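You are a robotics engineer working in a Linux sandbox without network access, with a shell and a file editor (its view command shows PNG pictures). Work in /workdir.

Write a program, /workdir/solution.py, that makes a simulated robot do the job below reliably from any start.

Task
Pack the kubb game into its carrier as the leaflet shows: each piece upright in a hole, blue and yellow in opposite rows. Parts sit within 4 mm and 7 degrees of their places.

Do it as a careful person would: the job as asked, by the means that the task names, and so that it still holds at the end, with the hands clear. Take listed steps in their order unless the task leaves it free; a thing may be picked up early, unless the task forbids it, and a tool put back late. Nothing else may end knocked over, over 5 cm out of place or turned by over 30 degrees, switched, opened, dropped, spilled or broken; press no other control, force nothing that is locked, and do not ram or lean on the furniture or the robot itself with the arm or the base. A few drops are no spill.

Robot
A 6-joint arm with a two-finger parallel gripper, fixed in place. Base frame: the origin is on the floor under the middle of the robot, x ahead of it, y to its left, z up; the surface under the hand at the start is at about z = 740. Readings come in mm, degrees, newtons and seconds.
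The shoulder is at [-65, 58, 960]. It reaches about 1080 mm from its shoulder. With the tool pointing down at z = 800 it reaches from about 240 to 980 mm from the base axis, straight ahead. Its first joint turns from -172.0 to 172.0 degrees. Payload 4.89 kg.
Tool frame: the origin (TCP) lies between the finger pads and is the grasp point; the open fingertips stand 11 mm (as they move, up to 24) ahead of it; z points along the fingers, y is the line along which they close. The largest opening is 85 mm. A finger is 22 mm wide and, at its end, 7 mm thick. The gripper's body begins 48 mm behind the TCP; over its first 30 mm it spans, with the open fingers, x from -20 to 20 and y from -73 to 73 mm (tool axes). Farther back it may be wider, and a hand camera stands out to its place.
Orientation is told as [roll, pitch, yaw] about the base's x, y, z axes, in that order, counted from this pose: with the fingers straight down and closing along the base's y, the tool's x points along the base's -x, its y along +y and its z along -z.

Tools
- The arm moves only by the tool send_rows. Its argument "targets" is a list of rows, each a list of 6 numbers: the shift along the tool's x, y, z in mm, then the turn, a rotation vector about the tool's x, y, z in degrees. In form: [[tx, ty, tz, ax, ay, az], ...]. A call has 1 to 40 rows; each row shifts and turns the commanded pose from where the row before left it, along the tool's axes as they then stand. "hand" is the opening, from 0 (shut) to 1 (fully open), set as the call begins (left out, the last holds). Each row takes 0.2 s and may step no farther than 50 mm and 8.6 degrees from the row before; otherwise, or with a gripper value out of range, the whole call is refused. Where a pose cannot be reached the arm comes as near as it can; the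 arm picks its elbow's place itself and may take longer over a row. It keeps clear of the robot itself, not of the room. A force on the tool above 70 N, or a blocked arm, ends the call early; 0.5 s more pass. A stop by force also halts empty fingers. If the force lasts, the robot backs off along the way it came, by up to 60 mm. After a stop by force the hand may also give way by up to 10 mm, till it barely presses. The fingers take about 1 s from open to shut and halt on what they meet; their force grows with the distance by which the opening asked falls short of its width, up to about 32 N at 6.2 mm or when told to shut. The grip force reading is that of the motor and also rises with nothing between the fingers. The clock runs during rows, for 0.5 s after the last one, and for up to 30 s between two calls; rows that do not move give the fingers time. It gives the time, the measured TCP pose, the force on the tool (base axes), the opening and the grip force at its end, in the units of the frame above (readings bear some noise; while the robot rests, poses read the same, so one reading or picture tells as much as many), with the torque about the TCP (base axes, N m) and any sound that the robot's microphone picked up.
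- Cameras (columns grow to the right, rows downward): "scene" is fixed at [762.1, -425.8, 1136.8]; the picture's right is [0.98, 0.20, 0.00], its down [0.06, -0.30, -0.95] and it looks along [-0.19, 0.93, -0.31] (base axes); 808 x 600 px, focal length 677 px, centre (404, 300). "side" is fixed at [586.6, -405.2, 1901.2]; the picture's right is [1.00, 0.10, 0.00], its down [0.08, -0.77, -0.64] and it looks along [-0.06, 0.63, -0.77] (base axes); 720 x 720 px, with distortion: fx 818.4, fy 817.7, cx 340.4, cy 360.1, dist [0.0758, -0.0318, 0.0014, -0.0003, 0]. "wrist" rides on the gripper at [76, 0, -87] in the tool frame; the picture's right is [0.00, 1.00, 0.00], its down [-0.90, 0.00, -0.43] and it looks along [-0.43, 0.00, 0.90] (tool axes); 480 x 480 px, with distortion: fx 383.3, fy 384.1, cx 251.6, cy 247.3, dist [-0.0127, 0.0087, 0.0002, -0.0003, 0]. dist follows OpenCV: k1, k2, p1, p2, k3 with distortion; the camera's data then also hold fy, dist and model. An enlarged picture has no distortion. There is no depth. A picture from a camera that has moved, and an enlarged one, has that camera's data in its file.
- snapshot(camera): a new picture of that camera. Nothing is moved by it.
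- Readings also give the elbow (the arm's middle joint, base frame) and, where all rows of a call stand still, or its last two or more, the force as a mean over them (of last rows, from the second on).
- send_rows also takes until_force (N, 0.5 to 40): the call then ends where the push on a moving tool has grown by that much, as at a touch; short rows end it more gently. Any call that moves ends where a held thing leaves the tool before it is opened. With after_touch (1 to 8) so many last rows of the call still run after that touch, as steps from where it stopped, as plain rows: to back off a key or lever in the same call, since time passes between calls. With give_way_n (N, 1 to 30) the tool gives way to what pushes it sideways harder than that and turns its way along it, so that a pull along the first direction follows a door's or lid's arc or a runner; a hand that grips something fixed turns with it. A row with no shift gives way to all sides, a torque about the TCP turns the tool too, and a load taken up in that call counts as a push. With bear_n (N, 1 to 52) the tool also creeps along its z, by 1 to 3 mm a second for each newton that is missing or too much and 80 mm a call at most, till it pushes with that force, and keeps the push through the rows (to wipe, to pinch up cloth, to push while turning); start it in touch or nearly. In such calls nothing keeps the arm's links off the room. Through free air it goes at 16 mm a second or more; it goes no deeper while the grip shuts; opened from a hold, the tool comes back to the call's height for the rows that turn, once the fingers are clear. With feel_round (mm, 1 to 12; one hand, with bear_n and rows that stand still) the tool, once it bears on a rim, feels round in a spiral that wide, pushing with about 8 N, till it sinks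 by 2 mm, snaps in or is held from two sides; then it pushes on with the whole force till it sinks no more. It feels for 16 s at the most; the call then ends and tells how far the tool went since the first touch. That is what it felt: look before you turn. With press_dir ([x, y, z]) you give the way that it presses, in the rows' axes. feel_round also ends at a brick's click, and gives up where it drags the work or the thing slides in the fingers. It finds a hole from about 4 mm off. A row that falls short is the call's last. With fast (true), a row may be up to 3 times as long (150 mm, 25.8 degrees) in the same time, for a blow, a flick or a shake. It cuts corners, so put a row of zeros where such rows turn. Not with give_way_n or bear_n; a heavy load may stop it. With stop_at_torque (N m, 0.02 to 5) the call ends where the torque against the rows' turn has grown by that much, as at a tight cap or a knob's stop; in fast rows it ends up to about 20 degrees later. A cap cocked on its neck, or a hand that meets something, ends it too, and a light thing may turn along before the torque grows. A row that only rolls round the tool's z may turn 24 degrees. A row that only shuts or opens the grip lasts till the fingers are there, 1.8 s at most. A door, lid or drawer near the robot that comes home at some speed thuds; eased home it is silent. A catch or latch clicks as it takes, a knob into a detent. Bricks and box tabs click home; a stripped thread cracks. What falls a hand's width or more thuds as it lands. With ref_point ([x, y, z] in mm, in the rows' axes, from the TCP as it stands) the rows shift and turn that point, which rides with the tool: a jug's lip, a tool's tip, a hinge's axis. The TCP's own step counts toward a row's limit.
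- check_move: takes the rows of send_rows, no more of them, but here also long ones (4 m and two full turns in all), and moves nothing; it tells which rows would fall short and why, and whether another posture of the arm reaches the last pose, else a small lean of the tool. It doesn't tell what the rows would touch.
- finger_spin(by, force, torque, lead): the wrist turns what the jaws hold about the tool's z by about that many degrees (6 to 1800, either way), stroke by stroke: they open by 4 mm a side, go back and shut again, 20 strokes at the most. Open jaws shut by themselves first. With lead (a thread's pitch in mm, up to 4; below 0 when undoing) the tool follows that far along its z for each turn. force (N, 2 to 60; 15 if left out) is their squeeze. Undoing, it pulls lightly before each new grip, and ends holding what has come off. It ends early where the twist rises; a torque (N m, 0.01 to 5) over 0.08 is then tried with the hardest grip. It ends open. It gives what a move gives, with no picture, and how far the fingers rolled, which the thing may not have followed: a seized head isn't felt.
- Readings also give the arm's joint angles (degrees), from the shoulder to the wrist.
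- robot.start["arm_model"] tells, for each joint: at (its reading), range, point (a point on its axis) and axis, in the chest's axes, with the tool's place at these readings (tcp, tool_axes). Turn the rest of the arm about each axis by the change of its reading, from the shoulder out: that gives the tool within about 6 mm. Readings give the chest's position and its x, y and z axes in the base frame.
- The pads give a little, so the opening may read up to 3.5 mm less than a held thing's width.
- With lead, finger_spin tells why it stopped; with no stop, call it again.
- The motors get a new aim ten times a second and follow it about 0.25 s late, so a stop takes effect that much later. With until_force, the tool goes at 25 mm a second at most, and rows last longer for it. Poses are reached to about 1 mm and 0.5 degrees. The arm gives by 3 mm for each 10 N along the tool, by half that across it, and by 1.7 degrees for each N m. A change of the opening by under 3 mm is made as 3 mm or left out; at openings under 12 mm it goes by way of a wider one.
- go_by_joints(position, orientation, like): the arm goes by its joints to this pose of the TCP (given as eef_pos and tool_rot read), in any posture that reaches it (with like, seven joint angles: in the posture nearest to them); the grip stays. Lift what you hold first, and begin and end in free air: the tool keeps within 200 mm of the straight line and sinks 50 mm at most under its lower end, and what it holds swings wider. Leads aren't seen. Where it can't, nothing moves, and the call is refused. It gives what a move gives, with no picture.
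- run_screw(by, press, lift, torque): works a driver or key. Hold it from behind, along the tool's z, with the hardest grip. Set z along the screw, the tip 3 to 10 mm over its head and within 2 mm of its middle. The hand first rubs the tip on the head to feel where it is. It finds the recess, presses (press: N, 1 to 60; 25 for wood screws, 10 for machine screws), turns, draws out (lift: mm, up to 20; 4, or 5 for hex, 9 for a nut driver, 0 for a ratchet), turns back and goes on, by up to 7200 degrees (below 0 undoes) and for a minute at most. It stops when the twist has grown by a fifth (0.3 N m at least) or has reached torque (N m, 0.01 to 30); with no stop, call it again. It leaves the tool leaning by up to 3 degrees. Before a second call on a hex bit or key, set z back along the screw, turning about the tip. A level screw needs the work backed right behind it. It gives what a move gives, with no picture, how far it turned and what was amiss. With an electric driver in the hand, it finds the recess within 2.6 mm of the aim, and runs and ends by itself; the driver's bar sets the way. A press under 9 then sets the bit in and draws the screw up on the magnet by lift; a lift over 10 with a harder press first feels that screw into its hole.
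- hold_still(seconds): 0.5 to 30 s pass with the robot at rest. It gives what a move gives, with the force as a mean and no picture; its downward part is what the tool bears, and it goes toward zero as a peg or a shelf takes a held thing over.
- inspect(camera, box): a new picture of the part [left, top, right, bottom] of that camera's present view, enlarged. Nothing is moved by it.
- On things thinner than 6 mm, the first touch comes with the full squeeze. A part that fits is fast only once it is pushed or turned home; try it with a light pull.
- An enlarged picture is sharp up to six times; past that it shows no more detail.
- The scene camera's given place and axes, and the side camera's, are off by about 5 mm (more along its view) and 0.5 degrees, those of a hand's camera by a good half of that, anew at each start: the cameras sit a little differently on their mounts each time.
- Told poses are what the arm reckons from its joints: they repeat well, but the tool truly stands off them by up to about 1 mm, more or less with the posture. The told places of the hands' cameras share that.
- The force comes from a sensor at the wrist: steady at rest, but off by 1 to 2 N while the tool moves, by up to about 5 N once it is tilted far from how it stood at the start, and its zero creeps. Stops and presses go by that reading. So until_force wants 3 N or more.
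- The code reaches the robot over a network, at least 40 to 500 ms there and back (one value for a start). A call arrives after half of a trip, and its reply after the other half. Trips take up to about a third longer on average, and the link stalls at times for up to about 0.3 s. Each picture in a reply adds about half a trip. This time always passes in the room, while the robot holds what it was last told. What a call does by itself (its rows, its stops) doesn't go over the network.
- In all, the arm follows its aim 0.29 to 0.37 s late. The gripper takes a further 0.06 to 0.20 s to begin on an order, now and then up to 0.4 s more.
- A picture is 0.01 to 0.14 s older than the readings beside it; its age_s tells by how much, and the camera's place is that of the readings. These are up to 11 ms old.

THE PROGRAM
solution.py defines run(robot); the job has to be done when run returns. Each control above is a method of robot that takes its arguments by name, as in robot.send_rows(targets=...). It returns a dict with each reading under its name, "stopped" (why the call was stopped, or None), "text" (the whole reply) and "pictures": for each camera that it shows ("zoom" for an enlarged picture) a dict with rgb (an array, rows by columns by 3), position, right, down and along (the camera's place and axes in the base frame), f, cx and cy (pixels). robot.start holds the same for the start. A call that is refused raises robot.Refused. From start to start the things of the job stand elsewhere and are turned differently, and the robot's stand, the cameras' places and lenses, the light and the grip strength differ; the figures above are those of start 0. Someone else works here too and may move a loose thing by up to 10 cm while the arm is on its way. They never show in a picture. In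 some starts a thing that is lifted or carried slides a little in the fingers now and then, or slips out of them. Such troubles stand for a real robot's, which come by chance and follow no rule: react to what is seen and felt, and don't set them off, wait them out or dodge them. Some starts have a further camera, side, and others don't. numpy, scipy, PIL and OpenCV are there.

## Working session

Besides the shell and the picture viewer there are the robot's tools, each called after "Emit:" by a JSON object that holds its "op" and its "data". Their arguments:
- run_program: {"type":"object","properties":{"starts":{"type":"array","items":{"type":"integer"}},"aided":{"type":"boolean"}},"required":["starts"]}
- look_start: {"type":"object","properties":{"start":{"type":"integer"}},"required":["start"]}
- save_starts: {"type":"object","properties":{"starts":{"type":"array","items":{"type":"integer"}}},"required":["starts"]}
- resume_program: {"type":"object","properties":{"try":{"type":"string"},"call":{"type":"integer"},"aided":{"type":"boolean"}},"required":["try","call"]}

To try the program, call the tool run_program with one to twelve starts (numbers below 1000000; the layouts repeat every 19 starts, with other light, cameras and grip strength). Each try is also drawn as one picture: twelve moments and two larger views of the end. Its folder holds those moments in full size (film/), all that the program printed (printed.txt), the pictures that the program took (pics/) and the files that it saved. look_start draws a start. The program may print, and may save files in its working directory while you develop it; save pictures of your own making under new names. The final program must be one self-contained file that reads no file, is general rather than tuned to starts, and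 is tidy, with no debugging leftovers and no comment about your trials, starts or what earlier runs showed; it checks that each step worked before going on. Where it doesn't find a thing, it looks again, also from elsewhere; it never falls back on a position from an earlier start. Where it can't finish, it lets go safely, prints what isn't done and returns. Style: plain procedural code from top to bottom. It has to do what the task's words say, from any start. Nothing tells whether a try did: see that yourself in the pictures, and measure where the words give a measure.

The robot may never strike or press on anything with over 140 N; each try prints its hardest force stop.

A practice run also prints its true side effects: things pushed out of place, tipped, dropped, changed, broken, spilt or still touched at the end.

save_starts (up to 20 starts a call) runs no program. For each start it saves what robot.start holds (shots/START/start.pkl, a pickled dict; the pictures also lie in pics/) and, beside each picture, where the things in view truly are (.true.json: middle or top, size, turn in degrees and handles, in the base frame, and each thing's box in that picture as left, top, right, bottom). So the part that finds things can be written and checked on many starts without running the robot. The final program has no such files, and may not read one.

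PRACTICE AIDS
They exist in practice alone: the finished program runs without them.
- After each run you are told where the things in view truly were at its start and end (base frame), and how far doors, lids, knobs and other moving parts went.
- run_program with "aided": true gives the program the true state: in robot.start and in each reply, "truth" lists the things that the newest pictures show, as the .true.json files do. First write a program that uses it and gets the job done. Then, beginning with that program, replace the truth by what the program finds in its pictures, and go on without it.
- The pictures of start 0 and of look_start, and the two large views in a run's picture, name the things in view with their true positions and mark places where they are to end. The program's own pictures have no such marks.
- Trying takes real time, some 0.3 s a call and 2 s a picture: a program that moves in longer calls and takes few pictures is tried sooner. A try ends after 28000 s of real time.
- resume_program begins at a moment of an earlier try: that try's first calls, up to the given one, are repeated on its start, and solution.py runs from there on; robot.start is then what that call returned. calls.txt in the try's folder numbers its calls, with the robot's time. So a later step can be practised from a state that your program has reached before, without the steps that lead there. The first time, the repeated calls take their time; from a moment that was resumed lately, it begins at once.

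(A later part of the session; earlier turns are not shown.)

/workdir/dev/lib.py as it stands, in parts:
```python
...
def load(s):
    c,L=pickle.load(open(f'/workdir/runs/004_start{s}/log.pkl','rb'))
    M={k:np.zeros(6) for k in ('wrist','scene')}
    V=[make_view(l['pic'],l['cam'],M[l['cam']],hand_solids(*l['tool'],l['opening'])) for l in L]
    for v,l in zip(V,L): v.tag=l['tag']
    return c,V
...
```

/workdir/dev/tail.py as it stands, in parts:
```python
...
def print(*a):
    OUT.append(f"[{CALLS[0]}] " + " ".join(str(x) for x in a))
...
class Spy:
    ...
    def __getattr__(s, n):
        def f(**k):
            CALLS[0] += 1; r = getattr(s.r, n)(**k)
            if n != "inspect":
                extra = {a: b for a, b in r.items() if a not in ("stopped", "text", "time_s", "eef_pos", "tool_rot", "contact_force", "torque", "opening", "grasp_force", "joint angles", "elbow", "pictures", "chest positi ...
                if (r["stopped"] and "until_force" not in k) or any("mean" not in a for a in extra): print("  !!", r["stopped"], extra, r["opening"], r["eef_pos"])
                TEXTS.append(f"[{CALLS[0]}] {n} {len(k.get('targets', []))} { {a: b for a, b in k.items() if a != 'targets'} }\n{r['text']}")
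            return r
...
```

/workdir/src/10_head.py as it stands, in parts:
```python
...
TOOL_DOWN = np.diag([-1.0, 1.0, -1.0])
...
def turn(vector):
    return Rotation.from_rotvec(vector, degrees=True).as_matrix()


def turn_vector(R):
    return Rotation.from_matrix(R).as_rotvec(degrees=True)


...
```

Emit:
{"op": "run_program", "data": {"starts": [0,1]}}

```text
start 0: the program ran to its end; ended at 272 s after 180 calls; force stops 0; side effects: kubb is still touched; picture: runs/005_start0/film.png
truly, at the start (base frame, mm): kubb carrier middle [563.0, 559.0, 760.0], turned -125.0 degrees; kubb block middle [282.0, 638.0, 766.0], turned 11.0 degrees; kubb block middle [294.0, 816.0, 790.0], turned -57.0 degrees; kubb block middle [425.0, 766.0, 790.0], turned -54.0 degrees; kubb block middle [199.0, 730.0, 790.0], turned -51.0 degrees; kubb block middle [329.0, 680.0, 790.0], turned -48.0 degrees; kubb block middle [348.0, 837.0, 790.0], turned 50.0 degrees; kubb block middle [472.0, 809.0, 766.0], turned 11.0 degrees; kubb block middle [246.0, 773.0, 766.0], turned 11.0 degrees; kubb block middle [377.0, 723.0, 766.0], turned 11.0 degrees; kubb block middle [357.0, 911.0, 790.0], turned 118.0 degrees; throwing baton middle [732.0, 174.0, 760.0], turned -134.0 degrees; throwing baton middle [768.0, 211.0, 760.0], turned -134.0 degrees; throwing baton middle [804.0, 249.0, 760.0], turned -134.0 degrees; throwing baton middle [840.0, 286.0, 760.0], turned -134.0 degrees; throwing baton middle [876.0, 323.0, 760.0], turned -134.0 degrees
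truly, at the end (base frame, mm): kubb carrier middle [565.0, 558.0, 760.0], turned -125.0 degrees; kubb block middle [282.0, 638.0, 766.0], turned 63.0 degrees; kubb block middle [294.0, 816.0, 790.0], turned -57.0 degrees; kubb block middle [425.0, 766.0, 790.0], turned -54.0 degrees; kubb block middle [199.0, 730.0, 790.0], turned -51.0 degrees; kubb block middle [329.0, 680.0, 790.0], turned -48.0 degrees; kubb block middle [680.0, 610.0, 790.0], turned 55.0 degrees; kubb block middle [617.0, 520.0, 798.0], turned 55.0 degrees; kubb block middle [246.0, 773.0, 766.0], turned 63.0 degrees; kubb block middle [377.0, 723.0, 766.0], turned 63.0 degrees; kubb block middle [648.0, 566.0, 790.0], turned 145.0 degrees; throwing baton middle [732.0, 174.0, 760.0], turned -134.0 degrees; throwing baton middle [768.0, 211.0, 760.0], turned -134.0 degrees; throwing baton middle [804.0, 249.0, 760.0], turned -134.0 degrees; throwing baton middle [840.0, 286.0, 760.0], turned -134.0 degrees; throwing baton middle [876.0, 323.0, 760.0], turned -134.0 degrees
calls 180 cpu 31 [180]   PLACE FAILED None 36.0

start 1: the program ran to its end; ended at 541 s after 304 calls; force stops 0; side effects: kubb is still touched; picture: runs/005_start1/film.png
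truly, at the start (base frame, mm): kubb carrier middle [543.0, 465.0, 760.0], turned -122.0 degrees; kubb block middle [290.0, 552.0, 766.0], turned -80.0 degrees; kubb block middle [265.0, 791.0, 790.0], turned 143.0 degrees; kubb block middle [454.0, 661.0, 790.0], turned -101.0 degrees; kubb block middle [159.0, 651.0, 790.0], turned 151.0 degrees; kubb block middle [344.0, 583.0, 790.0], turned -175.0 degrees; kubb block middle [320.0, 779.0, 790.0], turned -37.0 degrees; kubb block middle [456.0, 747.0, 766.0], turned -80.0 degrees; kubb block middle [237.0, 681.0, 766.0], turned -80.0 degrees; kubb block middle [373.0, 650.0, 766.0], turned -80.0 degrees; kubb block middle [361.0, 828.0, 790.0], turned -25.0 degrees; throwing baton middle [747.0, 120.0, 760.0], turned -140.0 degrees; throwing baton middle [787.0, 154.0, 760.0], turned -140.0 degrees; throwing baton middle [827.0, 187.0, 760.0], turned -140.0 degrees; throwing baton middle [867.0, 221.0, 760.0], turned -140.0 degrees; throwing baton middle [906.0, 254.0, 760.0], turned -140.0 degrees
truly, at the end (base frame, mm): kubb carrier middle [541.0, 464.0, 760.0], turned -122.0 degrees; kubb block middle [290.0, 552.0, 766.0], turned 132.0 degrees; kubb block middle [265.0, 791.0, 790.0], turned 143.0 degrees; kubb block middle [487.0, 496.0, 817.0], turned -122.0 degrees; kubb block middle [545.0, 589.0, 790.0], turned 58.0 degrees; kubb block middle [516.0, 544.0, 790.0], turned 147.0 degrees; kubb block middle [625.0, 475.0, 790.0], turned -122.0 degrees; kubb block middle [567.0, 384.0, 790.0], turned 57.0 degrees; kubb block middle [538.0, 339.0, 790.0], turned 58.0 degrees; kubb block middle [596.0, 429.0, 790.0], turned 58.0 degrees; kubb block middle [654.0, 521.0, 790.0], turned -122.0 degrees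; throwing baton middle [747.0, 120.0, 760.0], turned -140.0 degrees; throwing baton middle [787.0, 154.0, 760.0], turned -140.0 degrees; throwing baton middle [827.0, 187.0, 760.0], turned -140.0 degrees; throwing baton middle [867.0, 221.0, 760.0], turned -140.0 degrees; throwing baton middle [906.0, 254.0, 760.0], turned -140.0 degrees
calls 304 cpu 36 [304]   PLACE FAILED None 36.1
```

```bash
cd /workdir && cat runs/005_start0/log.txt | head -70; echo ......; grep -v settle runs/005_start1/log.txt | tail -52
```

```text
[1]   !! None {"joints allow a turn about the tool's z of": [110.0, -240.0]} 85.3 [191.5, 602.4, 1099.9]
[3]   !! None {'mean force': [0.73, 0.34, 0.84], "joints allow a turn about the tool's z of": [70.0, -270.0]} 85.3 [129.3, 730.7, 1129.5]
[5]   !! None {'mean force': [0.58, 0.49, 0.86], "joints allow a turn about the tool's z of": [70.0, -270.0]} 85.3 [363.5, 668.8, 1130.4]
[7]   !! None {'mean force': [0.31, 1.07, 0.38], "joints allow a turn about the tool's z of": [70.0, -270.0]} 85.3 [564.5, 532.2, 1129.6]
[9]   !! None {'mean force': [-0.01, 1.58, 0.52], "joints allow a turn about the tool's z of": [70.0, -270.0]} 85.3 [709.6, 340.0, 1128.9]
[11]   !! None {'mean force': [-0.37, 1.88, 0.18], "joints allow a turn about the tool's z of": [70.0, -270.0]} 85.3 [785.7, 109.3, 1128.6]
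[13]   !! None {'mean force': [0.21, -0.19, 0.12], "joints allow a turn about the tool's z of": [150.0, -190.0]} 85.3 [727.2, 213.3, 1125.2]
[15]   !! None {'mean force': [0.23, -0.12, -0.05], "joints allow a turn about the tool's z of": [150.0, -190.0]} 85.3 [598.4, 447.2, 1125.6]
[17]   !! None {'mean force': [0.19, -0.32, -0.12], "joints allow a turn about the tool's z of": [150.0, -190.0]} 85.3 [391.8, 616.6, 1126.8]
[19]   !! None {'mean force': [-0.08, -0.44, -0.15], "joints allow a turn about the tool's z of": [150.0, -190.0]} 85.3 [136.5, 695.0, 1127.3]
[22]   !! None {'mean force': [0.32, 0.69, -0.27], "joints allow a turn about the tool's z of": [70.0, -270.0]} 85.3 [540.0, 604.7, 994.0]
[24]   !! None {'mean force': [-0.47, 1.78, 0.0], "joints allow a turn about the tool's z of": [180.0, -160.0]} 85.3 [477.1, 456.2, 962.0]
[26]   !! None {'mean force': [-0.13, 0.58, -0.35], "joints allow a turn about the tool's z of": [290.0, -50.0]} 85.3 [614.6, 533.7, 995.3]
[27]    cand king True 0.75 0.95 [748. 416. 816.] [0. 0. 1.]
[27]    cand blue True 0.87 0.9 [281. 638. 766.] [-0.67  0.74  0.  ]
[27]    cand blue True 0.8 0.95 [198. 730. 791.] [0. 0. 1.]
[27]    cand blue True 0.74 0.93 [329. 680. 791.] [0. 0. 1.]
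[27]    cand blue True 0.67 0.95 [294. 816. 791.] [ 0. -0.  1.]
[27]    cand blue True 0.65 0.94 [424. 766. 791.] [ 0. -0.  1.]
[27]    cand yellow True 0.9 0.85 [376. 723. 766.] [ 0.67 -0.74 -0.  ]
[27]    cand yellow True 0.88 0.82 [246. 773. 766.] [-0.67  0.75  0.  ]
[27]    cand yellow True 0.86 0.9 [471. 808. 766.] [ 0.67 -0.74 -0.  ]
[27]    cand yellow True 0.75 0.85 [357. 911. 791.] [ 0. -0.  1.]
[27]    cand yellow True 0.74 0.87 [348. 837. 791.] [ 0. -0.  1.]
[27]    cand baton True 0.71 0.59 [768. 211. 760.] [-0.72  0.69 -0.  ]
[27]    cand baton True 0.7 0.61 [876. 323. 760.] [ 0.72 -0.7   0.  ]
[27]    cand baton True 0.7 0.7 [731. 173. 760.] [ 0.71 -0.7   0.  ]
[27]    cand baton True 0.7 0.56 [804. 248. 760.] [ 0.72 -0.7   0.  ]
[27]    cand baton True 0.7 0.54 [840. 285. 760.] [-0.72  0.7  -0.  ]
[27]    cand baton True 0.67 0.66 [912. 360. 760.] [-0.72  0.7  -0.  ]
[31] survey [0, 0, 0, 0] 740.396746894199
[31] yellow [348. 837. 791.] (108, -64) (0, 10) 2 1 51.6
[32]   !! None {'mean force': [-0.26, 0.71, 0.01], "joints allow a turn about the tool's z of": [160.0, -180.0]} 50.4 [348.2, 837.6, 893.6]
[34]   close 0.88 [ 0.2  0.2 -0.1]
[35]   !! None {"joints allow a turn about the tool's z of": [160.0, -180.0]} 50.4 [348.5, 837.5, 883.8]
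[36]   !! None {"joints allow a turn about the tool's z of": [160.0, -180.0]} 50.4 [348.5, 837.7, 823.9]
[37]   !! None {'mean force': [-0.15, 0.38, 0.6], "joints allow a turn about the tool's z of": [160.0, -180.0]} 36.0 [348.7, 837.6, 824.3]
[39]   !! None {"joints allow a turn about the tool's z of": [160.0, -180.0]} 36.0 [348.3, 837.5, 893.5]
[40]   !! None {"joints allow a turn about the tool's z of": [190.0, -150.0]} 36.0 [677.2, 611.1, 925.2]
[43]   carrier 0.99 990.0
[43]   in hand [0.1 0.5 0.6] [-0.   0.3 -0. ] carrier [-0.1  0.3 -0.1] [(0.98, 64.7), (0.98, 68.6), (0.95, 39.5)]
[44]   !! None {"joints allow a turn about the tool's z of": [190.0, -150.0]} 36.0 [677.3, 611.1, 863.9]
[47]   carrier 0.93 899.0
[47]   in hand [-0.5  0.2 -0.1] [ 0.  -0.2 -0. ] carrier [-0.1 -0.  -0.1] [(0.99, 65.7), (0.95, 68.6), (0.96, 31.6)]
[48]   !! None {"joints allow a turn about the tool's z of": [190.0, -150.0]} 36.0 [678.2, 611.2, 858.5]
[48]    settle [ 0.29 -0.2  -0.19] [-0.05  0.02 -0.15]
[49]   !! None {"joints allow a turn about the tool's z of": [190.0, -150.0]} 36.0 [677.2, 611.0, 859.1]
[49]    settle [-0.09 -0.19  0.41] [ 0.11 -0.45  0.35]
[50]   !! None {"joints allow a turn about the tool's z of": [190.0, -150.0]} 36.0 [678.2, 611.4, 858.2]
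[50]    settle [ 0.29  0.   -0.49] [-0.05  0.02 -0.15]
[51]   !! None {'mean force': [-0.03, 0.5, -0.37], "joints allow a turn about the tool's z of": [190.0, -150.0]} 36.0 [678.7, 611.7, 851.5]
[51]    entered 0 [0. 0. 0.] [ 0.4 -0.1 -0.5]
[52]   !! None {"joints allow a turn about the tool's z of": [190.0, -150.0]} 36.0 [678.4, 611.7, 826.5]
[52]    deep -29.2 [ 0.3 -0.3 -0.1]
[53]   !! stopped in row 5: the force on the tool changed by as much as was asked; the commanded pose now lies on the row's line, as far along as the tool got {"joints allow a turn about the tool's z of": [190.0, -150.0], 'stopped in row 5': "the force on the tool changed by as much as was asked; the commanded pose now lies on the row's line, as far along as the tool got"} 36.0 [678.4, 611.6, 824.2]
[53]    bottom -31.5 [ 0.4 -0.3  0.4]
[54]   !! None {'mean force': [-0.05, 0.41, 0.17], "joints allow a turn about the tool's z of": [190.0, -150.0]} 44.0 [678.4, 611.6, 824.1]
[55]   !! None {"joints allow a turn about the tool's z of": [190.0, -150.0]} 44.0 [678.3, 611.9, 893.9]
[55] yellow [357. 911. 791.] (54, -64) (-20, 10) 2 1 101.8
[56]   !! None {'mean force': [-0.66, 1.83, 0.15], "joints allow a turn about the tool's z of": [130.0, -210.0]} 50.0 [350.8, 907.9, 894.8]
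[58]   close 0.92 [ 0.1 -0.1  0. ]
[59]   !! None {"joints allow a turn about the tool's z of": [130.0, -210.0]} 50.0 [352.4, 908.3, 883.6]
[60]   !! None {"joints allow a turn about the tool's z of": [130.0, -210.0]} 50.0 [352.5, 908.6, 823.2]
[61]   !! None {'mean force': [-0.79, 1.93, 0.29], "joints allow a turn about the tool's z of": [130.0, -210.0]} 36.0 [352.5, 908.6, 823.5]
[63]   !! None {"joints allow a turn about the tool's z of": [130.0, -210.0]} 36.0 [352.7, 908.9, 893.8]
[64]   !! None {"joints allow a turn about the tool's z of": [190.0, -150.0]} 36.0 [644.0, 562.5, 921.9]
[67]   carrier 0.98 735.0
[67]   in hand [0.2 0.4 0.2] [ 0.2 -0.3 -0.1] carrier [0.2 0.1 0.1] [(1.0, 59.4), (0.93, 60.9), (1.0, 4.0)]
[68]   !! None {"joints allow a turn about the tool's z of": [190.0, -150.0]} 36.0 [643.7, 563.0, 863.6]
[71]   carrier 0.94 611.0
......
[263]   !! stopped in row 4: the force on the tool changed by as much as was asked; the commanded pose now lies on the row's line, as far along as the tool got {"joints allow a turn about the tool's z of": [190.0, -150.0], 'stopped in row 4': "the force on the tool changed by as much as was asked; the commanded pose now lies on the row's line, as far along as the tool got"} 36.1 [488.3, 497.7, 852.5]
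[263]    rim 5 [-1.4 -0.3  0. ] 0.8 [ 0.1 -0.8 -1.1] [  4.5 -84.   -0.1] [0.09, -0.2, -0.03]
[264]   !! None {"joints allow a turn about the tool's z of": [190.0, -150.0]} 36.1 [487.9, 497.8, 856.1]
[265]   !! None {"joints allow a turn about the tool's z of": [190.0, -150.0]} 36.1 [489.4, 499.4, 854.6]
[266]   !! None {"joints allow a turn about the tool's z of": [190.0, -150.0]} 36.1 [489.4, 499.3, 854.6]
[267]   !! None {"joints allow a turn about the tool's z of": [190.0, -150.0]} 36.1 [490.7, 499.9, 855.2]
[268]   !! stopped in row 3: the force on the tool changed by as much as was asked; the commanded pose now lies on the row's line, as far along as the tool got {"joints allow a turn about the tool's z of": [190.0, -150.0], 'stopped in row 3': "the force on the tool changed by as much as was asked; the commanded pose now lies on the row's line, as far along as the tool got"} 36.1 [490.4, 500.3, 854.4]
[268]    rim 6 [ 1.3 -0.9  0. ] 2.7 [1.9 0.5 0. ] [-22.6   5.7   0. ] [-0.31, 0.11, 0.07]
[269]   !! None {"joints allow a turn about the tool's z of": [190.0, -150.0]} 36.1 [491.1, 500.2, 856.6]
[270]   !! None {"joints allow a turn about the tool's z of": [190.0, -150.0]} 36.1 [488.2, 500.5, 856.3]
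[271]   !! None {"joints allow a turn about the tool's z of": [190.0, -150.0]} 36.1 [488.5, 500.5, 855.9]
[272]   !! None {"joints allow a turn about the tool's z of": [190.0, -150.0]} 36.1 [487.9, 499.8, 854.9]
[273]   !! stopped in row 5: the force on the tool changed by as much as was asked; the commanded pose now lies on the row's line, as far along as the tool got {"joints allow a turn about the tool's z of": [190.0, -150.0], 'stopped in row 5': "the force on the tool changed by as much as was asked; the commanded pose now lies on the row's line, as far along as the tool got"} 36.1 [487.2, 500.0, 852.0]
[273]    rim 7 [-0.4  1.6  0. ] 0.3 [-3.6 -0.1 -3.1] [91.8 21.8 -0.4] [-0.15, -0.22, 0.02]
[274]   !! None {"joints allow a turn about the tool's z of": [190.0, -150.0]} 36.1 [486.3, 499.9, 855.7]
[275]   !! None {"joints allow a turn about the tool's z of": [190.0, -150.0]} 36.1 [488.8, 498.6, 855.3]
[276]   !! None {"joints allow a turn about the tool's z of": [190.0, -150.0]} 36.1 [488.5, 498.5, 855.1]
[277]   !! None {"joints allow a turn about the tool's z of": [190.0, -150.0]} 36.1 [489.1, 498.0, 854.6]
[278]   !! stopped in row 6: the force on the tool changed by as much as was asked; the commanded pose now lies on the row's line, as far along as the tool got {"joints allow a turn about the tool's z of": [190.0, -150.0], 'stopped in row 6': "the force on the tool changed by as much as was asked; the commanded pose now lies on the row's line, as far along as the tool got"} 36.1 [489.8, 497.9, 850.3]
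[278]    rim 8 [-0.8 -1.6 -0. ] -1.4 [ 2.3 -1.5 -3.6] [129.8  17.9   0.2] [0.15, 0.16, 0.04]
[279]   !! None {"joints allow a turn about the tool's z of": [190.0, -150.0]} 36.1 [490.0, 497.5, 853.3]
[280]   !! None {"joints allow a turn about the tool's z of": [190.0, -150.0]} 36.1 [489.8, 499.9, 854.9]
[281]   !! None {"joints allow a turn about the tool's z of": [190.0, -150.0]} 36.1 [490.1, 501.2, 855.0]
[282]   !! None {"joints allow a turn about the tool's z of": [190.0, -150.0]} 36.1 [489.4, 501.0, 855.2]
[283]   !! stopped in row 4: the force on the tool changed by as much as was asked; the commanded pose now lies on the row's line, as far along as the tool got {"joints allow a turn about the tool's z of": [190.0, -150.0], 'stopped in row 4': "the force on the tool changed by as much as was asked; the commanded pose now lies on the row's line, as far along as the tool got"} 36.1 [489.6, 501.3, 852.9]
[283]    rim 9 [ 1.8  0.7 -0. ] 1.2 [-0.9  0.1 -1.2] [ 27.1 -36.4  -0.2] [-0.4, 0.0, -0.01]
[284]   !! None {"joints allow a turn about the tool's z of": [190.0, -150.0]} 36.1 [489.5, 501.6, 855.9]
[285]   !! None {"joints allow a turn about the tool's z of": [190.0, -150.0]} 36.1 [488.2, 498.8, 855.8]
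[286]   !! None {"joints allow a turn about the tool's z of": [190.0, -150.0]} 36.1 [487.5, 499.4, 855.8]
[287]   !! None {"joints allow a turn about the tool's z of": [190.0, -150.0]} 36.1 [487.5, 499.2, 855.8]
[288]   !! stopped in row 6: the force on the tool changed by as much as was asked; the commanded pose now lies on the row's line, as far along as the tool got {"joints allow a turn about the tool's z of": [190.0, -150.0], 'stopped in row 6': "the force on the tool changed by as much as was asked; the commanded pose now lies on the row's line, as far along as the tool got"} 36.1 [487.2, 498.5, 850.8]
[288]    rim 10 [-1.8  0.8  0. ] -0.9 [-1.  -1.7 -3.6] [-97.7  -4.4   0.2] [-0.04, -0.19, -0.04]
[289]   !! None {"joints allow a turn about the tool's z of": [190.0, -150.0]} 36.1 [486.6, 498.2, 853.7]
[290]   !! None {"joints allow a turn about the tool's z of": [190.0, -150.0]} 36.1 [489.1, 499.0, 854.9]
[291]   !! None {"joints allow a turn about the tool's z of": [190.0, -150.0]} 36.1 [490.4, 498.7, 855.1]
[292]   !! None {"joints allow a turn about the tool's z of": [190.0, -150.0]} 36.1 [490.5, 499.2, 855.1]
[293]   !! stopped in row 3: the force on the tool changed by as much as was asked; the commanded pose now lies on the row's line, as far along as the tool got {"joints allow a turn about the tool's z of": [190.0, -150.0], 'stopped in row 3': "the force on the tool changed by as much as was asked; the commanded pose now lies on the row's line, as far along as the tool got"} 36.1 [490.8, 499.2, 854.8]
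[293]    rim 11 [ 0.9 -1.9 -0. ] 3.1 [ 3.4  1.5 -2.3] [-75.1 123.4   0.6] [-0.06, 0.23, -0.02]
[294]   !! None {"joints allow a turn about the tool's z of": [190.0, -150.0]} 36.1 [490.9, 499.5, 857.1]
[295]   !! None {"joints allow a turn about the tool's z of": [190.0, -150.0]} 36.1 [488.8, 500.2, 856.2]
[296]   !! None {"joints allow a turn about the tool's z of": [190.0, -150.0]} 36.1 [488.7, 501.0, 855.3]
[297]   !! None {"joints allow a turn about the tool's z of": [190.0, -150.0]} 36.1 [488.4, 501.1, 854.8]
[298]   !! stopped in row 4: the force on the tool changed by as much as was asked; the commanded pose now lies on the row's line, as far along as the tool got {"joints allow a turn about the tool's z of": [190.0, -150.0], 'stopped in row 4': "the force on the tool changed by as much as was asked; the commanded pose now lies on the row's line, as far along as the tool got"} 36.1 [487.8, 501.4, 853.3]
[298]    rim 12 [0.6 2.1 0. ] 1.6 [-2.7  2.4 -3.3] [-23.2 -21.4   0. ] [-0.21, -0.2, 0.0]
[299]   !! None {"joints allow a turn about the tool's z of": [190.0, -150.0]} 36.1 [487.3, 502.0, 856.2]
[300]   !! None {"joints allow a turn about the tool's z of": [190.0, -150.0]} 36.1 [487.7, 499.2, 855.4]
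[301]   !! None {"joints allow a turn about the tool's z of": [190.0, -150.0]} 36.1 [488.4, 497.4, 855.4]
[302]   !! None {"joints allow a turn about the tool's z of": [190.0, -150.0]} 36.1 [488.1, 497.7, 855.1]
[303]   !! stopped in row 4: the force on the tool changed by as much as was asked; the commanded pose now lies on the row's line, as far along as the tool got {"joints allow a turn about the tool's z of": [190.0, -150.0], 'stopped in row 4': "the force on the tool changed by as much as was asked; the commanded pose now lies on the row's line, as far along as the tool got"} 36.1 [488.0, 497.7, 853.1]
[303]    rim 13 [-2.  -1.1  0. ] 1.4 [ 1.3 -2.1 -4.6] [-83.4 117.8  -0.1] [0.04, 0.14, -0.03]
[304]   !! None {"joints allow a turn about the tool's z of": [190.0, -150.0]} 36.1 [487.9, 496.6, 856.0]
[304]   PLACE FAILED None 36.1
```

```bash
cd /workdir && sed -i 's/any("mean" not in a for a in extra)/any(not a.startswith(("mean", "joints allow", "stopped in")) for a in extra)/' dev/tail.py; grep -v -e '!!' -e cand -e '  carrier' runs/005_start1/log.txt | awk -F'[][]' '$2<252' | cut -c1-150; grep -A22 '^\[263\]' runs/005_start1/texts.txt | cut -c1-400 | head -20
```

```text
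[31] survey [0, 0, 0, 0] 739.5365901428494
[31] yellow [361. 828. 790.] (108, -64) (-10, 10) 1 1 60.0
[34]   close 0.9 [ 0.3 -0.1 -0.1]
[43]   in hand [-1.2  0.4  0.5] [ 0.2 -0.1 -0. ] carrier [ 0.1 -0.2 -0.1] [(1.0, 61.4), (0.97, 68.6), (0.93, 52.5)]
[47]   in hand [ 0.6 -0.1  0.1] [ 0.1  0.1 -0. ] carrier [ 0.1  0.  -0.1] [(0.98, 60.7), (0.92, 67.6), (0.92, 47.9)]
[48]    settle [ 0.31 -0.19  0.12] [ 0.07 -0.31  0.27]
[49]    settle [-0.28  0.83 -0.1 ] [ 0.17  0.22 -0.17]
[50]    settle [ 0.21 -0.39 -0.48] [-0.24 -0.24  0.21]
[51]    entered 0 [0. 0. 0.] [ 0.3  0.2 -0.1]
[52]    deep -28.6 [ 0.  -0.3  0.2]
[53]    bottom -31.6 [ 0.3 -0.9  0.3]
[55] yellow [320. 779. 790.] (54, -64) (-10, 10) 1 1 121.2
[58]   close 0.79 [-0.5 -0.4 -0.1]
[67]   in hand [0.2 0.3 0.3] [-0.1  0.  -0. ] carrier [-0.2  0.3  0.1] [(1.0, 60.4), (0.92, 66.1), (0.95, 54.8)]
[71]   in hand [-0.2 -0.1  0.2] [-0.  0.  0.] carrier [-0.2 -0.2  0.1] [(0.98, 60.4), (0.96, 65.1), (0.96, 54.5)]
[72]    settle [-0.01 -0.65 -0.71] [-0.26 -0.05 -0.03]
[73]    settle [0.22 0.34 0.3 ] [ 0.27 -0.15  0.  ]
[74]    settle [-0.38 -0.29  0.08] [-0.22  0.39 -0.06]
[75]    entered 0 [0. 0. 0.] [ 0.3  0.  -0.6]
[76]    deep -28.6 [0.2 0.6 0.3]
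[77]    bottom -31.5 [0.2 0.2 0.6]
[79] yellow [373. 650. 766.] (0, -64) (-52, 10) 2 2 164.0
[82]   close 0.94 [-0.1 -0.6 -0.2]
[91]   in hand [0.2 0.2 0.2] [-0.   0.1 -0. ] carrier [0.2 0.1 0.1] [(0.8, 57.0), (0.94, 52.5), (0.97, 71.6)]
[95]   in hand [-0.2  0.   0.2] [-0. -0.  0.] carrier [-0.1 -0.1  0.2] [(0.97, 57.0), (0.96, 50.2), (0.97, 71.6)]
[96]    settle [-0.97 -0.26 -0.01] [-0.11  0.34  0.04]
[97]    settle [ 0.59  0.43 -0.03] [ 0.35 -0.24  0.02]
[98]    settle [-0.09 -0.15 -0.11] [-0.11  0.34  0.14]
[99]    entered 0 [0. 0. 0.] [ 0.2 -0.4  0.5]
[100]    deep -29.4 [ 0.7 -0.3  0.2]
[101]    bottom -31.7 [ 1.  -0.3  1.1]
[103] yellow [456. 748. 766.] (-54, -64) (-60, 10) 2 3 205.7
[106]   close 0.93 [ 0.  -0.2 -0.2]
[115]   in hand [1.3 0.4 0.1] [-0.1 -2.9  0. ] carrier [-0.   0.   0.2] [(0.94, 58.0), (0.97, 49.2), (0.94, 75.8)]
[119]   in hand [ 0.2 -0.2 -0.3] [-0.1 -0.2  0. ] carrier [ 0.   0.1 -0.2] [(0.93, 57.0), (0.97, 49.2), (1.0, 65.8)]
[120]    settle [0.38 0.3  0.08] [ 0.09 -0.15 -0.05]
[121]    settle [-0.54 -0.38  0.08] [ 0.09 -0.15  0.05]
[122]    settle [-0.38 -0.12 -0.41] [-0.38  0.42 -0.01]
[123]    entered 0 [0. 0. 0.] [ 0.4  0.3 -0.3]
[124]    deep -29.0 [ 0.1  0.4 -0.4]
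[125]    bottom -31.5 [0.1 0.7 0.7]
[127] yellow [237. 681. 765.] (-108, -64) (-60, 23) 3 4 247.8
[130]   close 0.9 [ 0.2 -0.   0. ]
[139]   in hand [-0.1  0.2  0.1] [-0.1  0.1 -0. ] carrier [-0.  -0.2  0.1] [(0.98, 51.0), (0.93, 41.3), (0.98, 78.7)]
[143]   in hand [ 0.2  0.2 -1.3] [-0.1  0.1  0. ] carrier [-0.1  0.2  0.2] [(0.99, 51.0), (0.95, 41.3), (0.93, 77.7)]
[144]    settle [0.44 0.23 0.45] [ 0.25 -0.19 -0.09]
[145]    settle [ 0.38 -0.29 -0.8 ] [-0.31 -0.13 -0.13]
[146]    settle [0.12 0.36 0.16] [0.13 0.19 0.34]
[147]    entered 0 [0. 0. 0.] [0.2 0.  0.4]
[148]    deep -28.8 [0.4 0.2 0.3]
[149]    bottom -31.6 [0.3 0.1 1.1]
[151] blue [160. 652. 790.] (108, 64) (0, 10) 1 1 290.3
[154]   close 0.94 [ 0.1  0.  -0.1]
[163]   in hand [-0.9  0.1 -3.9] [0. 0. 0.] carrier [-0.  -0.2 -0.3] [(1.0, 66.7), (0.97, 64.3), (0.97, 60.6)]
[167]   in hand [0.2 0.1 0.1] [ 0.  -0.1  0. ] carrier [ 0.  -0.1 -0.2] [(1.0, 66.7), (0.96, 64.3), (1.0, 59.6)]
[168]    settle [-0.59 -0.17 -0.05] [-0.13  0.32 -0.05]
[169]    settle [0.47 0.51 0.06] [ 0.3  -0.31 -0.06]
[170]    settle [ 0.52 -0.17 -0.25] [-0.2  -0.35  0.04]
[171]    entered 0 [0. 0. 0.] [0.3 0.5 0.2]
[172]    deep -28.9 [-0.2  0.3  0.3]
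[173]    bottom -31.3 [-0.1  0.6  0.9]
[175] blue [344. 583. 790.] (54, 64) (0, 10) 1 1 330.6
[178]   close 0.95 [-0.1  0.1 -0.2]
[185]   PICK FAILED None 49.6
[192] search [0, 0, 0, 0]
[192] blue [344. 585. 790.] (54, 64) (0, 10) 1 1 364.6
[195]   close 0.95 [-0.1  0.1 -0. ]
[204]   in hand [-0.3  0.5  0.5] [ 0.1  0.1 -0. ] carrier [ 0.   0.2 -0.1] [(0.99, 64.7), (0.98, 71.6), (0.95, 58.7)]
[208]   in hand [ 0.3 -0.   0.5] [ 0.  0. -0.] carrier [-0.1  0.1  0.1] [(1.0, 64.7), (1.0, 70.6), (1.0, 49.7)]
[209]    settle [0.11 0.03 0.3 ] [-0.1  -0.4  -0.23]
[210]    entered 0 [0. 0. 0.] [0.1 0.4 0.4]
[211]    deep -29.3 [0.3 0.  0.2]
[212]    bottom -31.2 [0.1 0.5 1. ]
[214] blue [455. 661. 790.] (0, 64) (0, 10) 1 1 403.9
[217]   close 0.95 [-0.1  0.1 -0.4]
[226]   in hand [-0.1  0.3  0.7] [-0.  -0.1  0. ] carrier [-0. -0. -0.] [(0.75, 64.7), (0.55, 70.6), (0.75, 49.7)]
[230]   in hand [ 0.1 -0.1  3. ] [-0.   0.5  0. ] carrier [-0.  -0.1 -0. ] [(0.85, 64.7), (0.65, 61.0), (0.66, 46.4)]
[231]    settle [ 0.38 -0.22  0.57] [-0.08 -0.1   0.04]
[232]    settle [ 0.48  0.38 -0.43] [-0.08 -0.1   0.04]
[233]    settle [-0.32 -0.32 -0.03] [-0.08 -0.1   0.04]
[234]    entered 0 [0. 0. 0.] [ 0.1 -0.1  0.2]
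[235]    deep -21.8 [ 0.1 -0.6  1.3]
[236]    bottom -21.8 [-0.1 -0.2  1.3]
[238]    settle [-0.56  0.81 -0.33] [ 0.19 -0.04  0.14]
[239]    settle [ 0.41 -0.85  0.57] [-0.33  0.06  0.14]
[240]    settle [ 0.54  0.18 -0.33] [ 0.25  0.05 -0.36]
[241]    entered 1 [ 0.8 -0.  -0. ] [-0.9 -0.1  0.1]
[242]    deep -22.0 [-0.2  0.3  1.4]
[243]    bottom -22.0 [-0.3  0.1  1. ]
[245]    settle [ 0.71  0.54 -0.33] [-0.17 -0.05  0.14]
[246]    settle [0.61 0.51 0.38] [ 0.45 -0.2   0.04]
[247]    settle [0.23 0.29 0.37] [0.11 0.02 0.14]
[248]    rim 2 [-0.8  0.7  0. ] 2.5 [-2.5 -2.   1.1] [-20.3 -13.    0.1] [0.02, -0.11, 0.0]
[250]    settle [-0.81 -0.49 -0.32] [-0.17  0.32  0.14]
[251]    settle [-0.86 -0.21  0.48] [-0.11  0.04 -0.26]
[263] send_rows 9 {'until_force': 3}
time_s: 480.7
eef_pos: [488.3, 497.7, 852.5]
tool_rot: [0.0, -1.3, 57.7]
contact_force: [2.3, 4.7, -2.2]
torque: [0.09, -0.2, -0.03]
opening: 36.1
grasp_force: 30.0
joint angles: [37.4, 31.2, 0.0, 94.8, 127.3, 89.6, -20.3]
elbow: [231.0, 139.0, 1323.0]
joints allow a turn about the tool's z of: [190.0, -150.0]
chest position: [0.2, 0.1, 960.0]
chest axes: [[1.0, 0.0, -0.0001], [0.0, 1.0, -0.0001], [0.0001, 0.0001, 1.0]]
stopped in row 4: the force on the tool changed by as much as was asked; the commanded pose now lies on the row's line, as far along as the tool got
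[264] send_rows 1 {}
time_s: 481.9
eef_pos: [487.9, 497.8, 856.1]
tool_rot: [0.0, -0.7, 57.3]
contact_force: [1.4, 3.7, -3.4]
torque: [0.11, -0.22, 0.04]
```

```bash
cd /workdir && awk '/^\[183\]/,/^\[185\]/' runs/005_start1/texts.txt | grep -v -e chest -e elbow -e joint | cut -c1-300; grep -v -e '!!' -e cand -e '  carrier' -e settle runs/005_start0/log.txt | awk -F'[][]' '$2>78 && $2<112' | cut -c1-150
cat > dev/q.py <<'EOF'
def run(robot):
    import pickle
    L=[]
    def go(tag,rows,**k):
        r=robot.send_rows(targets=rows,**k); L.append((tag,rows,r['eef_pos'],r['tool_rot'],r['joint angles'],r['contact_force']))
    Z=[0]*6
    go('init',[[0,0,-5,0,0,6]]*5+[[0,0,0,0,7,0]]*5+[Z]*4)
    for i in range(3): go('zero',[Z]*3)
    for i in range(12): go('x',[[.25,0,0,0,0,0],Z,Z])
    for i in range(8): go('-x',[[-.25,0,0,0,0,0],Z,Z])
    for i in range(8): go('y',[[0,.25,0,0,0,0],Z,Z])
    for i in range(10): go('ry',[[0,0,0,0,.125,0],Z,Z])
    for i in range(8): go('-ry',[[0,0,0,0,-.125,0],Z,Z])
    for i in range(8): go('rx',[[0,0,0,.125,0,0],Z,Z])
    rng=np.random.default_rng(0)
    for i in range(12): go('rt',[(rng.uniform(-8,8,6)*[1,1,1,0,0,0]).tolist(),Z,Z])
    for i in range(12): go('rr',[(rng.uniform(-8,8,6)*[1,1,1,.5,.5,.5]).tolist(),Z,Z])
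    pickle.dump((robot.start['eef_pos'],robot.start['tool_rot'],L),open('q.pkl','wb'))
EOF
cat src/10_head.py dev/q.py > solution.py
```

```text
[183] send_rows 3 {}
time_s: 346.4
eef_pos: [343.3, 582.8, 892.2]
tool_rot: [0.1, 0.4, 94.5]
contact_force: [-0.1, 1.1, -1.1]
torque: [-0.15, -0.02, -0.01]
opening: 1.1
grasp_force: 1.3
stopped in row 3: the held thing left the tool; the commanded pose is now the measured one
[184] send_rows 2 {'hand': 0.5882352941176471}
time_s: 348.6
eef_pos: [343.3, 582.8, 892.1]
tool_rot: [0.1, 0.4, 94.5]
contact_force: [-0.1, 0.8, -0.7]
mean force: [-0.15, 0.83, -0.91]
torque: [-0.13, -0.02, -0.01]
opening: 49.6
grasp_force: 0.1
[185] send_rows 3 {}
[79] yellow [472. 808. 766.] (0, -64) (-52, 10) 3 2 133.9
[82]   close 0.9 [ 0.6 -0.1 -0.1]
[89]   PICK FAILED None 50.0
[96] search [0, 0, 0, 0]
[96] yellow [476. 804. 766.] (0, -64) (-52, 10) 3 2 161.6
[99]   close 0.93 [ 0.3  0.1 -0. ]
[108]   in hand [ 0.2  0.4 -0.2] [-0.1 -0.2  0. ] carrier [-0.1 -0.  -0.3] [(0.85, 57.0), (0.98, 53.5), (1.0, 36.1)]
```

Emit:
{"op": "run_program", "data": {"starts": [0], "aided": true}}

```text
start 0: the program ran to its end; ended at 112 s after 82 calls; force stops 0; side effects: none; picture: runs/006_start0/film.png
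truly, at the start (base frame, mm): kubb carrier middle [563.0, 559.0, 760.0], turned -125.0 degrees; kubb block middle [282.0, 638.0, 766.0], turned 11.0 degrees; kubb block middle [294.0, 816.0, 790.0], turned -57.0 degrees; kubb block middle [425.0, 766.0, 790.0], turned -54.0 degrees; kubb block middle [199.0, 730.0, 790.0], turned -51.0 degrees; kubb block middle [329.0, 680.0, 790.0], turned -48.0 degrees; kubb block middle [348.0, 837.0, 790.0], turned 50.0 degrees; kubb block middle [472.0, 809.0, 766.0], turned 11.0 degrees; kubb block middle [246.0, 773.0, 766.0], turned 11.0 degrees; kubb block middle [377.0, 723.0, 766.0], turned 11.0 degrees; kubb block middle [357.0, 911.0, 790.0], turned 118.0 degrees; throwing baton middle [732.0, 174.0, 760.0], turned -134.0 degrees; throwing baton middle [768.0, 211.0, 760.0], turned -134.0 degrees; throwing baton middle [804.0, 249.0, 760.0], turned -134.0 degrees; throwing baton middle [840.0, 286.0, 760.0], turned -134.0 degrees; throwing baton middle [876.0, 323.0, 760.0], turned -134.0 degrees
truly, at the end (base frame, mm): kubb carrier middle [563.0, 559.0, 760.0], turned -125.0 degrees; kubb block middle [282.0, 638.0, 766.0], turned 11.0 degrees; kubb block middle [294.0, 816.0, 790.0], turned -57.0 degrees; kubb block middle [425.0, 766.0, 790.0], turned -54.0 degrees; kubb block middle [199.0, 730.0, 790.0], turned -51.0 degrees; kubb block middle [329.0, 680.0, 790.0], turned -48.0 degrees; kubb block middle [348.0, 837.0, 790.0], turned 50.0 degrees; kubb block middle [472.0, 809.0, 766.0], turned 11.0 degrees; kubb block middle [246.0, 773.0, 766.0], turned 11.0 degrees; kubb block middle [377.0, 723.0, 766.0], turned 11.0 degrees; kubb block middle [357.0, 911.0, 790.0], turned 118.0 degrees; throwing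 baton middle [732.0, 174.0, 760.0], turned -134.0 degrees; throwing baton middle [768.0, 211.0, 760.0], turned -134.0 degrees; throwing baton middle [804.0, 249.0, 760.0], turned -134.0 degrees; throwing baton middle [840.0, 286.0, 760.0], turned -134.0 degrees; throwing baton middle [876.0, 323.0, 760.0], turned -134.0 degrees
```

```bash
cd /workdir && cat > dev/qa.py <<'EOF'
exec(open('/workdir/dev/lib.py').read())
p,r,L=pickle.load(open(sorted(glob.glob('runs/*/q.pkl'))[-1],'rb'))
f=lambda r:Rotation.from_euler('xyz',r,degrees=True).as_matrix()@TOOL_DOWN
p=np.array(p);R=f(r);lp,lR=p,R
for tag,rows,q,rot,J,F in L:
    for row in rows: p=p+R@row[:3];R=R@turn(row[3:])
    q=np.array(q);Q=f(rot)
    print(tag,'dw',(q-lp).round(1),'drot_w',turn_vector(Q@lR.T).round(1),'err',(q-p).round(1),turn_vector(Q@R.T).round(1))
    lp,lR=q,Q
EOF
python dev/qa.py | sed 's/-0\. /0 /g; s/ 0\. / 0 /g; s/  */ /g'
```

```text
init dw [-0.2 0.1 25. ] drot_w [ 9.2 33.9 -29.1] err [-0.2 0.1 0 ] [-0.1 -0.3 -0.1]
zero dw [0. 0 0.] drot_w [0. 0 0.] err [-0.2 0.1 0 ] [-0.1 -0.3 -0.1]
zero dw [0. 0 0.] drot_w [0. 0 0.] err [-0.2 0.1 0 ] [-0.1 -0.3 -0.1]
zero dw [0. 0 0.] drot_w [0. 0 0.] err [-0.2 0.1 0 ] [-0.1 -0.3 -0.1]
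x dw [0. 0 0.] drot_w [0. 0 0.] err [0 0 -0.1] [-0.1 -0.3 -0.1]
x dw [0. 0 0.] drot_w [0. 0 0.] err [ 0.2 -0.1 -0.3] [-0.1 -0.3 -0.1]
x dw [0. 0 0.] drot_w [0. 0 0.] err [ 0.3 -0.2 -0.4] [-0.1 -0.3 -0.1]
x dw [0. 0 0.] drot_w [0. 0 0.] err [ 0.5 -0.3 -0.6] [-0.1 -0.3 -0.1]
x dw [0. 0 0.] drot_w [0. 0 0.] err [ 0.7 -0.4 -0.7] [-0.1 -0.3 -0.1]
x dw [-0.8 0.6 0.9] drot_w [0. 0 0.] err [0.1 0.1 0 ] [-0.1 -0.3 -0.1]
x dw [0. 0 0.] drot_w [0. 0 0.] err [ 0.2 0 -0.1] [-0.1 -0.3 -0.1]
x dw [0. 0 0.] drot_w [0. 0 0.] err [ 0.4 -0.1 -0.2] [-0.1 -0.3 -0.1]
x dw [0. 0 0.] drot_w [0. 0 0.] err [ 0.6 -0.2 -0.4] [-0.1 -0.3 -0.1]
x dw [0. 0 0.] drot_w [0. 0 0.] err [ 0.8 -0.3 -0.5] [-0.1 -0.3 -0.1]
x dw [0. 0 0.] drot_w [0. 0 0.] err [ 1. -0.4 -0.7] [-0.1 -0.3 -0.1]
x dw [0. 0 0.] drot_w [0. 0 0.] err [ 1.1 -0.5 -0.8] [-0.1 -0.3 -0.1]
-x dw [0. 0 0.] drot_w [0. 0 0.] err [ 1. -0.4 -0.7] [-0.1 -0.3 -0.1]
-x dw [0. 0 0.] drot_w [0. 0 0.] err [ 0.8 -0.3 -0.5] [-0.1 -0.3 -0.1]
-x dw [0. 0 0.] drot_w [0. 0 0.] err [ 0.6 -0.2 -0.4] [-0.1 -0.3 -0.1]
-x dw [0. 0 0.] drot_w [0. 0 0.] err [ 0.4 -0.1 -0.2] [-0.1 -0.3 -0.1]
-x dw [0. 0 0.] drot_w [0. 0 0.] err [ 0.2 0 -0.1] [-0.1 -0.3 -0.1]
-x dw [0. 0 0.] drot_w [0. 0 0.] err [0.1 0.1 0 ] [-0.1 -0.3 -0.1]
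-x dw [0. 0 0.] drot_w [0. 0 0.] err [-0.1 0.2 0.2] [-0.1 -0.3 -0.1]
-x dw [0. 0 0.] drot_w [0. 0 0.] err [-0.3 0.3 0.3] [-0.1 -0.3 -0.1]
y dw [0. 0 0.] drot_w [0. 0 0.] err [-0.4 0.1 0.3] [-0.1 -0.3 -0.1]
y dw [ 0.8 0.2 -0.2] drot_w [0. 0 0.] err [0.3 0.1 0.1] [-0.1 -0.3 -0.1]
y dw [0. 0 0.1] drot_w [0. 0 0.] err [ 0.1 -0.2 0.2] [-0.1 -0.3 -0.1]
y dw [0. 0 0.] drot_w [0. 0 0.] err [ 0 -0.4 0.2] [-0.1 -0.3 -0.1]
y dw [0. 0 0.] drot_w [0. 0 0.] err [-0.1 -0.6 0.2] [-0.1 -0.3 -0.1]
y dw [0. 0 0.] drot_w [0. 0 0.] err [-0.2 -0.8 0.2] [-0.1 -0.3 -0.1]
y dw [0. 0 0.] drot_w [0. 0 0.] err [-0.4 -1. 0.2] [-0.1 -0.3 -0.1]
y dw [0. 1. 0.1] drot_w [0. 0 0.] err [-0.5 -0.2 0.3] [-0.1 -0.3 -0.1]
ry dw [0.1 0 0 ] drot_w [-0.1 0.5 0 ] err [-0.4 -0.2 0.3] [-0.2 0.1 0 ]
ry dw [0. 0 0.] drot_w [0. 0 0.] err [-0.4 -0.2 0.3] [-0.3 0 0 ]
ry dw [ 0 -0.1 0 ] drot_w [ 0.5 0.1 -0.1] err [-0.4 -0.3 0.3] [ 0.2 -0.1 -0.1]
ry dw [0. 0 0.] drot_w [0. 0 0.] err [-0.4 -0.3 0.3] [ 0.1 -0.2 -0.1]
ry dw [0. 0 0.] drot_w [0. 0 0.] err [-0.4 -0.3 0.3] [ 0 -0.3 -0.1]
ry dw [0. 0 0.] drot_w [0. 0 0.] err [-0.4 -0.3 0.3] [0 -0.4 -0.1]
ry dw [0.1 0 0 ] drot_w [-0.1 0.5 0 ] err [-0.3 -0.3 0.3] [-0.2 0 -0.1]
ry dw [0. 0 0.] drot_w [0. 0 0.] err [-0.3 -0.3 0.3] [-0.2 -0.1 -0.1]
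ry dw [ 0.1 -0.1 -0.1] drot_w [ 0.5 0.2 0 ] err [-0.2 -0.4 0.2] [ 0.2 0 -0.1]
ry dw [-0.1 0 0 ] drot_w [-0.1 -0.1 0 ] err [-0.3 -0.4 0.2] [ 0.1 -0.2 -0.1]
-ry dw [0. 0 0.] drot_w [0. 0 0.] err [-0.3 -0.4 0.2] [ 0.1 -0.1 -0.1]
-ry dw [0.1 0 0 ] drot_w [0. 0 0.] err [-0.2 -0.4 0.2] [ 0.2 0 -0.1]
-ry dw [-0.1 0.1 0.1] drot_w [-0.4 -0.1 0 ] err [-0.3 -0.3 0.3] [-0.2 0 -0.1]
-ry dw [0.1 0 0 ] drot_w [0. 0 0.] err [-0.2 -0.3 0.3] [-0.1 0.1 -0.1]
-ry dw [-0.1 0 0 ] drot_w [0. 0 0.] err [-0.3 -0.3 0.3] [-0.1 0.2 -0.1]
-ry dw [0. 0 0.] drot_w [ 0.1 -0.5 0 ] err [-0.3 -0.3 0.3] [ 0.1 -0.2 -0.1]
-ry dw [0. 0 0.] drot_w [0. 0 0.] err [-0.3 -0.3 0.3] [ 0.2 -0.1 -0.1]
-ry dw [0. 0 0.] drot_w [0. 0 0.] err [-0.3 -0.3 0.3] [ 0.2 0 -0.1]
rx dw [0. 0 0.] drot_w [0. 0 0.] err [-0.3 -0.3 0.3] [ 0.3 0 -0.2]
rx dw [0. 0.1 0 ] drot_w [-0.5 -0.1 0 ] err [-0.3 -0.2 0.3] [-0.1 -0.1 -0.3]
rx dw [0. 0 0.1] drot_w [0. 0 0.] err [-0.3 -0.2 0.4] [0 -0.2 -0.3]
rx dw [ 0 0 -0.1] drot_w [ 0 0 0.5] err [-0.3 -0.2 0.3] [ 0.1 -0.2 0.1]
rx dw [0. 0 0.1] drot_w [0. 0 0.] err [-0.3 -0.2 0.4] [ 0.2 -0.3 0 ]
rx dw [0. 0 0.] drot_w [0. 0 0.] err [-0.3 -0.2 0.4] [ 0.2 -0.3 -0.1]
rx dw [ 0.1 0 -0.1] drot_w [-0.1 0.5 0 ] err [-0.2 -0.2 0.3] [ 0.2 0.1 -0.1]
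rx dw [0. 0 0.] drot_w [0. 0 0.] err [-0.2 -0.2 0.3] [ 0.3 0.1 -0.2]
rt dw [ 1. -4.6 6.7] drot_w [-0.4 -0.1 0 ] err [ 0.4 -0.5 -0.3] [-0.1 0 -0.1]
rt dw [0. 4.1 1. ] drot_w [0. 0 0.] err [ 0.2 -0.5 0.3] [-0.1 0 -0.1]
rt dw [-10. -3. -0.1] drot_w [0. 0 0.] err [-0.2 -0.3 -0.2] [-0.1 0 -0.1]
rt dw [ 5.4 -4.6 4. ] drot_w [0. 0 0.] err [-0.3 -0.5 -0.5] [-0.1 0 -0.1]
rt dw [-5.8 1. -5.1] drot_w [ 0.1 0 -0.1] err [ 0.1 -0.8 -0.2] [0 0 -0.2]
rt dw [-0.4 -2.1 6.5] drot_w [-0.1 0 0.1] err [-0.2 -1. -0.2] [-0.1 0 -0.1]
rt dw [-0.4 7.4 -6.3] drot_w [0. 0 0.] err [-0.3 -0.8 -0.6] [-0.1 0 -0.1]
rt dw [-1.1 -1.3 2.4] drot_w [ 0.1 0 -0.1] err [ 0 0 -0.5] [0 0 -0.2]
rt dw [ 5.1 2.2 -7.5] drot_w [-0.1 0 0.1] err [ 0.2 -1. -0.4] [-0.1 0 -0.1]
rt dw [-1. -5.5 -0.7] drot_w [0. 0 0.] err [-0.4 -0.3 -0.3] [-0.1 0 -0.1]
rt dw [ 2.4 -7. 4.1] drot_w [ 0.1 0 -0.1] err [ 0 -0.7 -0.7] [0 0 -0.2]
rt dw [ 7.8 4.2 -0.8] drot_w [-0.1 0 0.1] err [-0.2 -0.1 -0.4] [-0.1 0 -0.1]
rr dw [ 4.2 5.9 -0.3] drot_w [-1. 1.8 -3.4] err [-0.2 -0.2 -0.1] [0 0.2 0.1]
rr dw [-7.4 3.8 0.9] drot_w [-0.9 0.9 -1.8] err [-0.4 -0.3 -0.1] [0.2 0.2 0.1]
rr dw [ 1.1 2.7 -3.7] drot_w [-4.9 -0.6 0.5] err [-0.5 -1. 0 ] [ 0.2 -0.1 -0.1]
rr dw [4.7 8.6 8.9] drot_w [-1.8 5.3 -1.8] err [ 0.4 -0.5 -0.2] [0 -0.3 0.1]
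rr dw [ 3.3 4. -9.9] drot_w [-0.2 1.1 3.3] err [-0.2 -0.6 -0.3] [ 0.2 -0.1 0.2]
rr dw [3. 8. 4.1] drot_w [-2.7 0.6 -2.5] err [-0.1 -0.2 -0.5] [0. 0.1 0.1]
rr dw [ 5.1 -1.7 -6.3] drot_w [ 5.5 -1.7 0.5] err [-0.2 -0.8 -0.2] [ 0.1 -0.1 0.2]
rr dw [-6.4 4. -2.6] drot_w [ 5.6 -0.4 0 ] err [-0.2 -0.7 0.1] [ 0 0 0.1]
rr dw [-3. 0.4 -7.7] drot_w [-0.2 -2. 1.9] err [ 0.3 -0.5 -0.5] [ 0 0 -0.]
rr dw [-2.7 -3. 9.4] drot_w [ 1.1 0.1 -1.4] err [ 0.4 -0.9 0 ] [-0.1 0.1 0 ]
rr dw [-0.4 2.5 5.9] drot_w [ 1.4 2.1 -1.5] err [ 0.7 -0.4 0.2] [ 0.1 0.1 -0.1]
rr dw [-6.5 2. 3.9] drot_w [2.6 1.7 2.4] err [ 0.2 -0.2 -0.3] [-0.1 0.1 -0.1]
```

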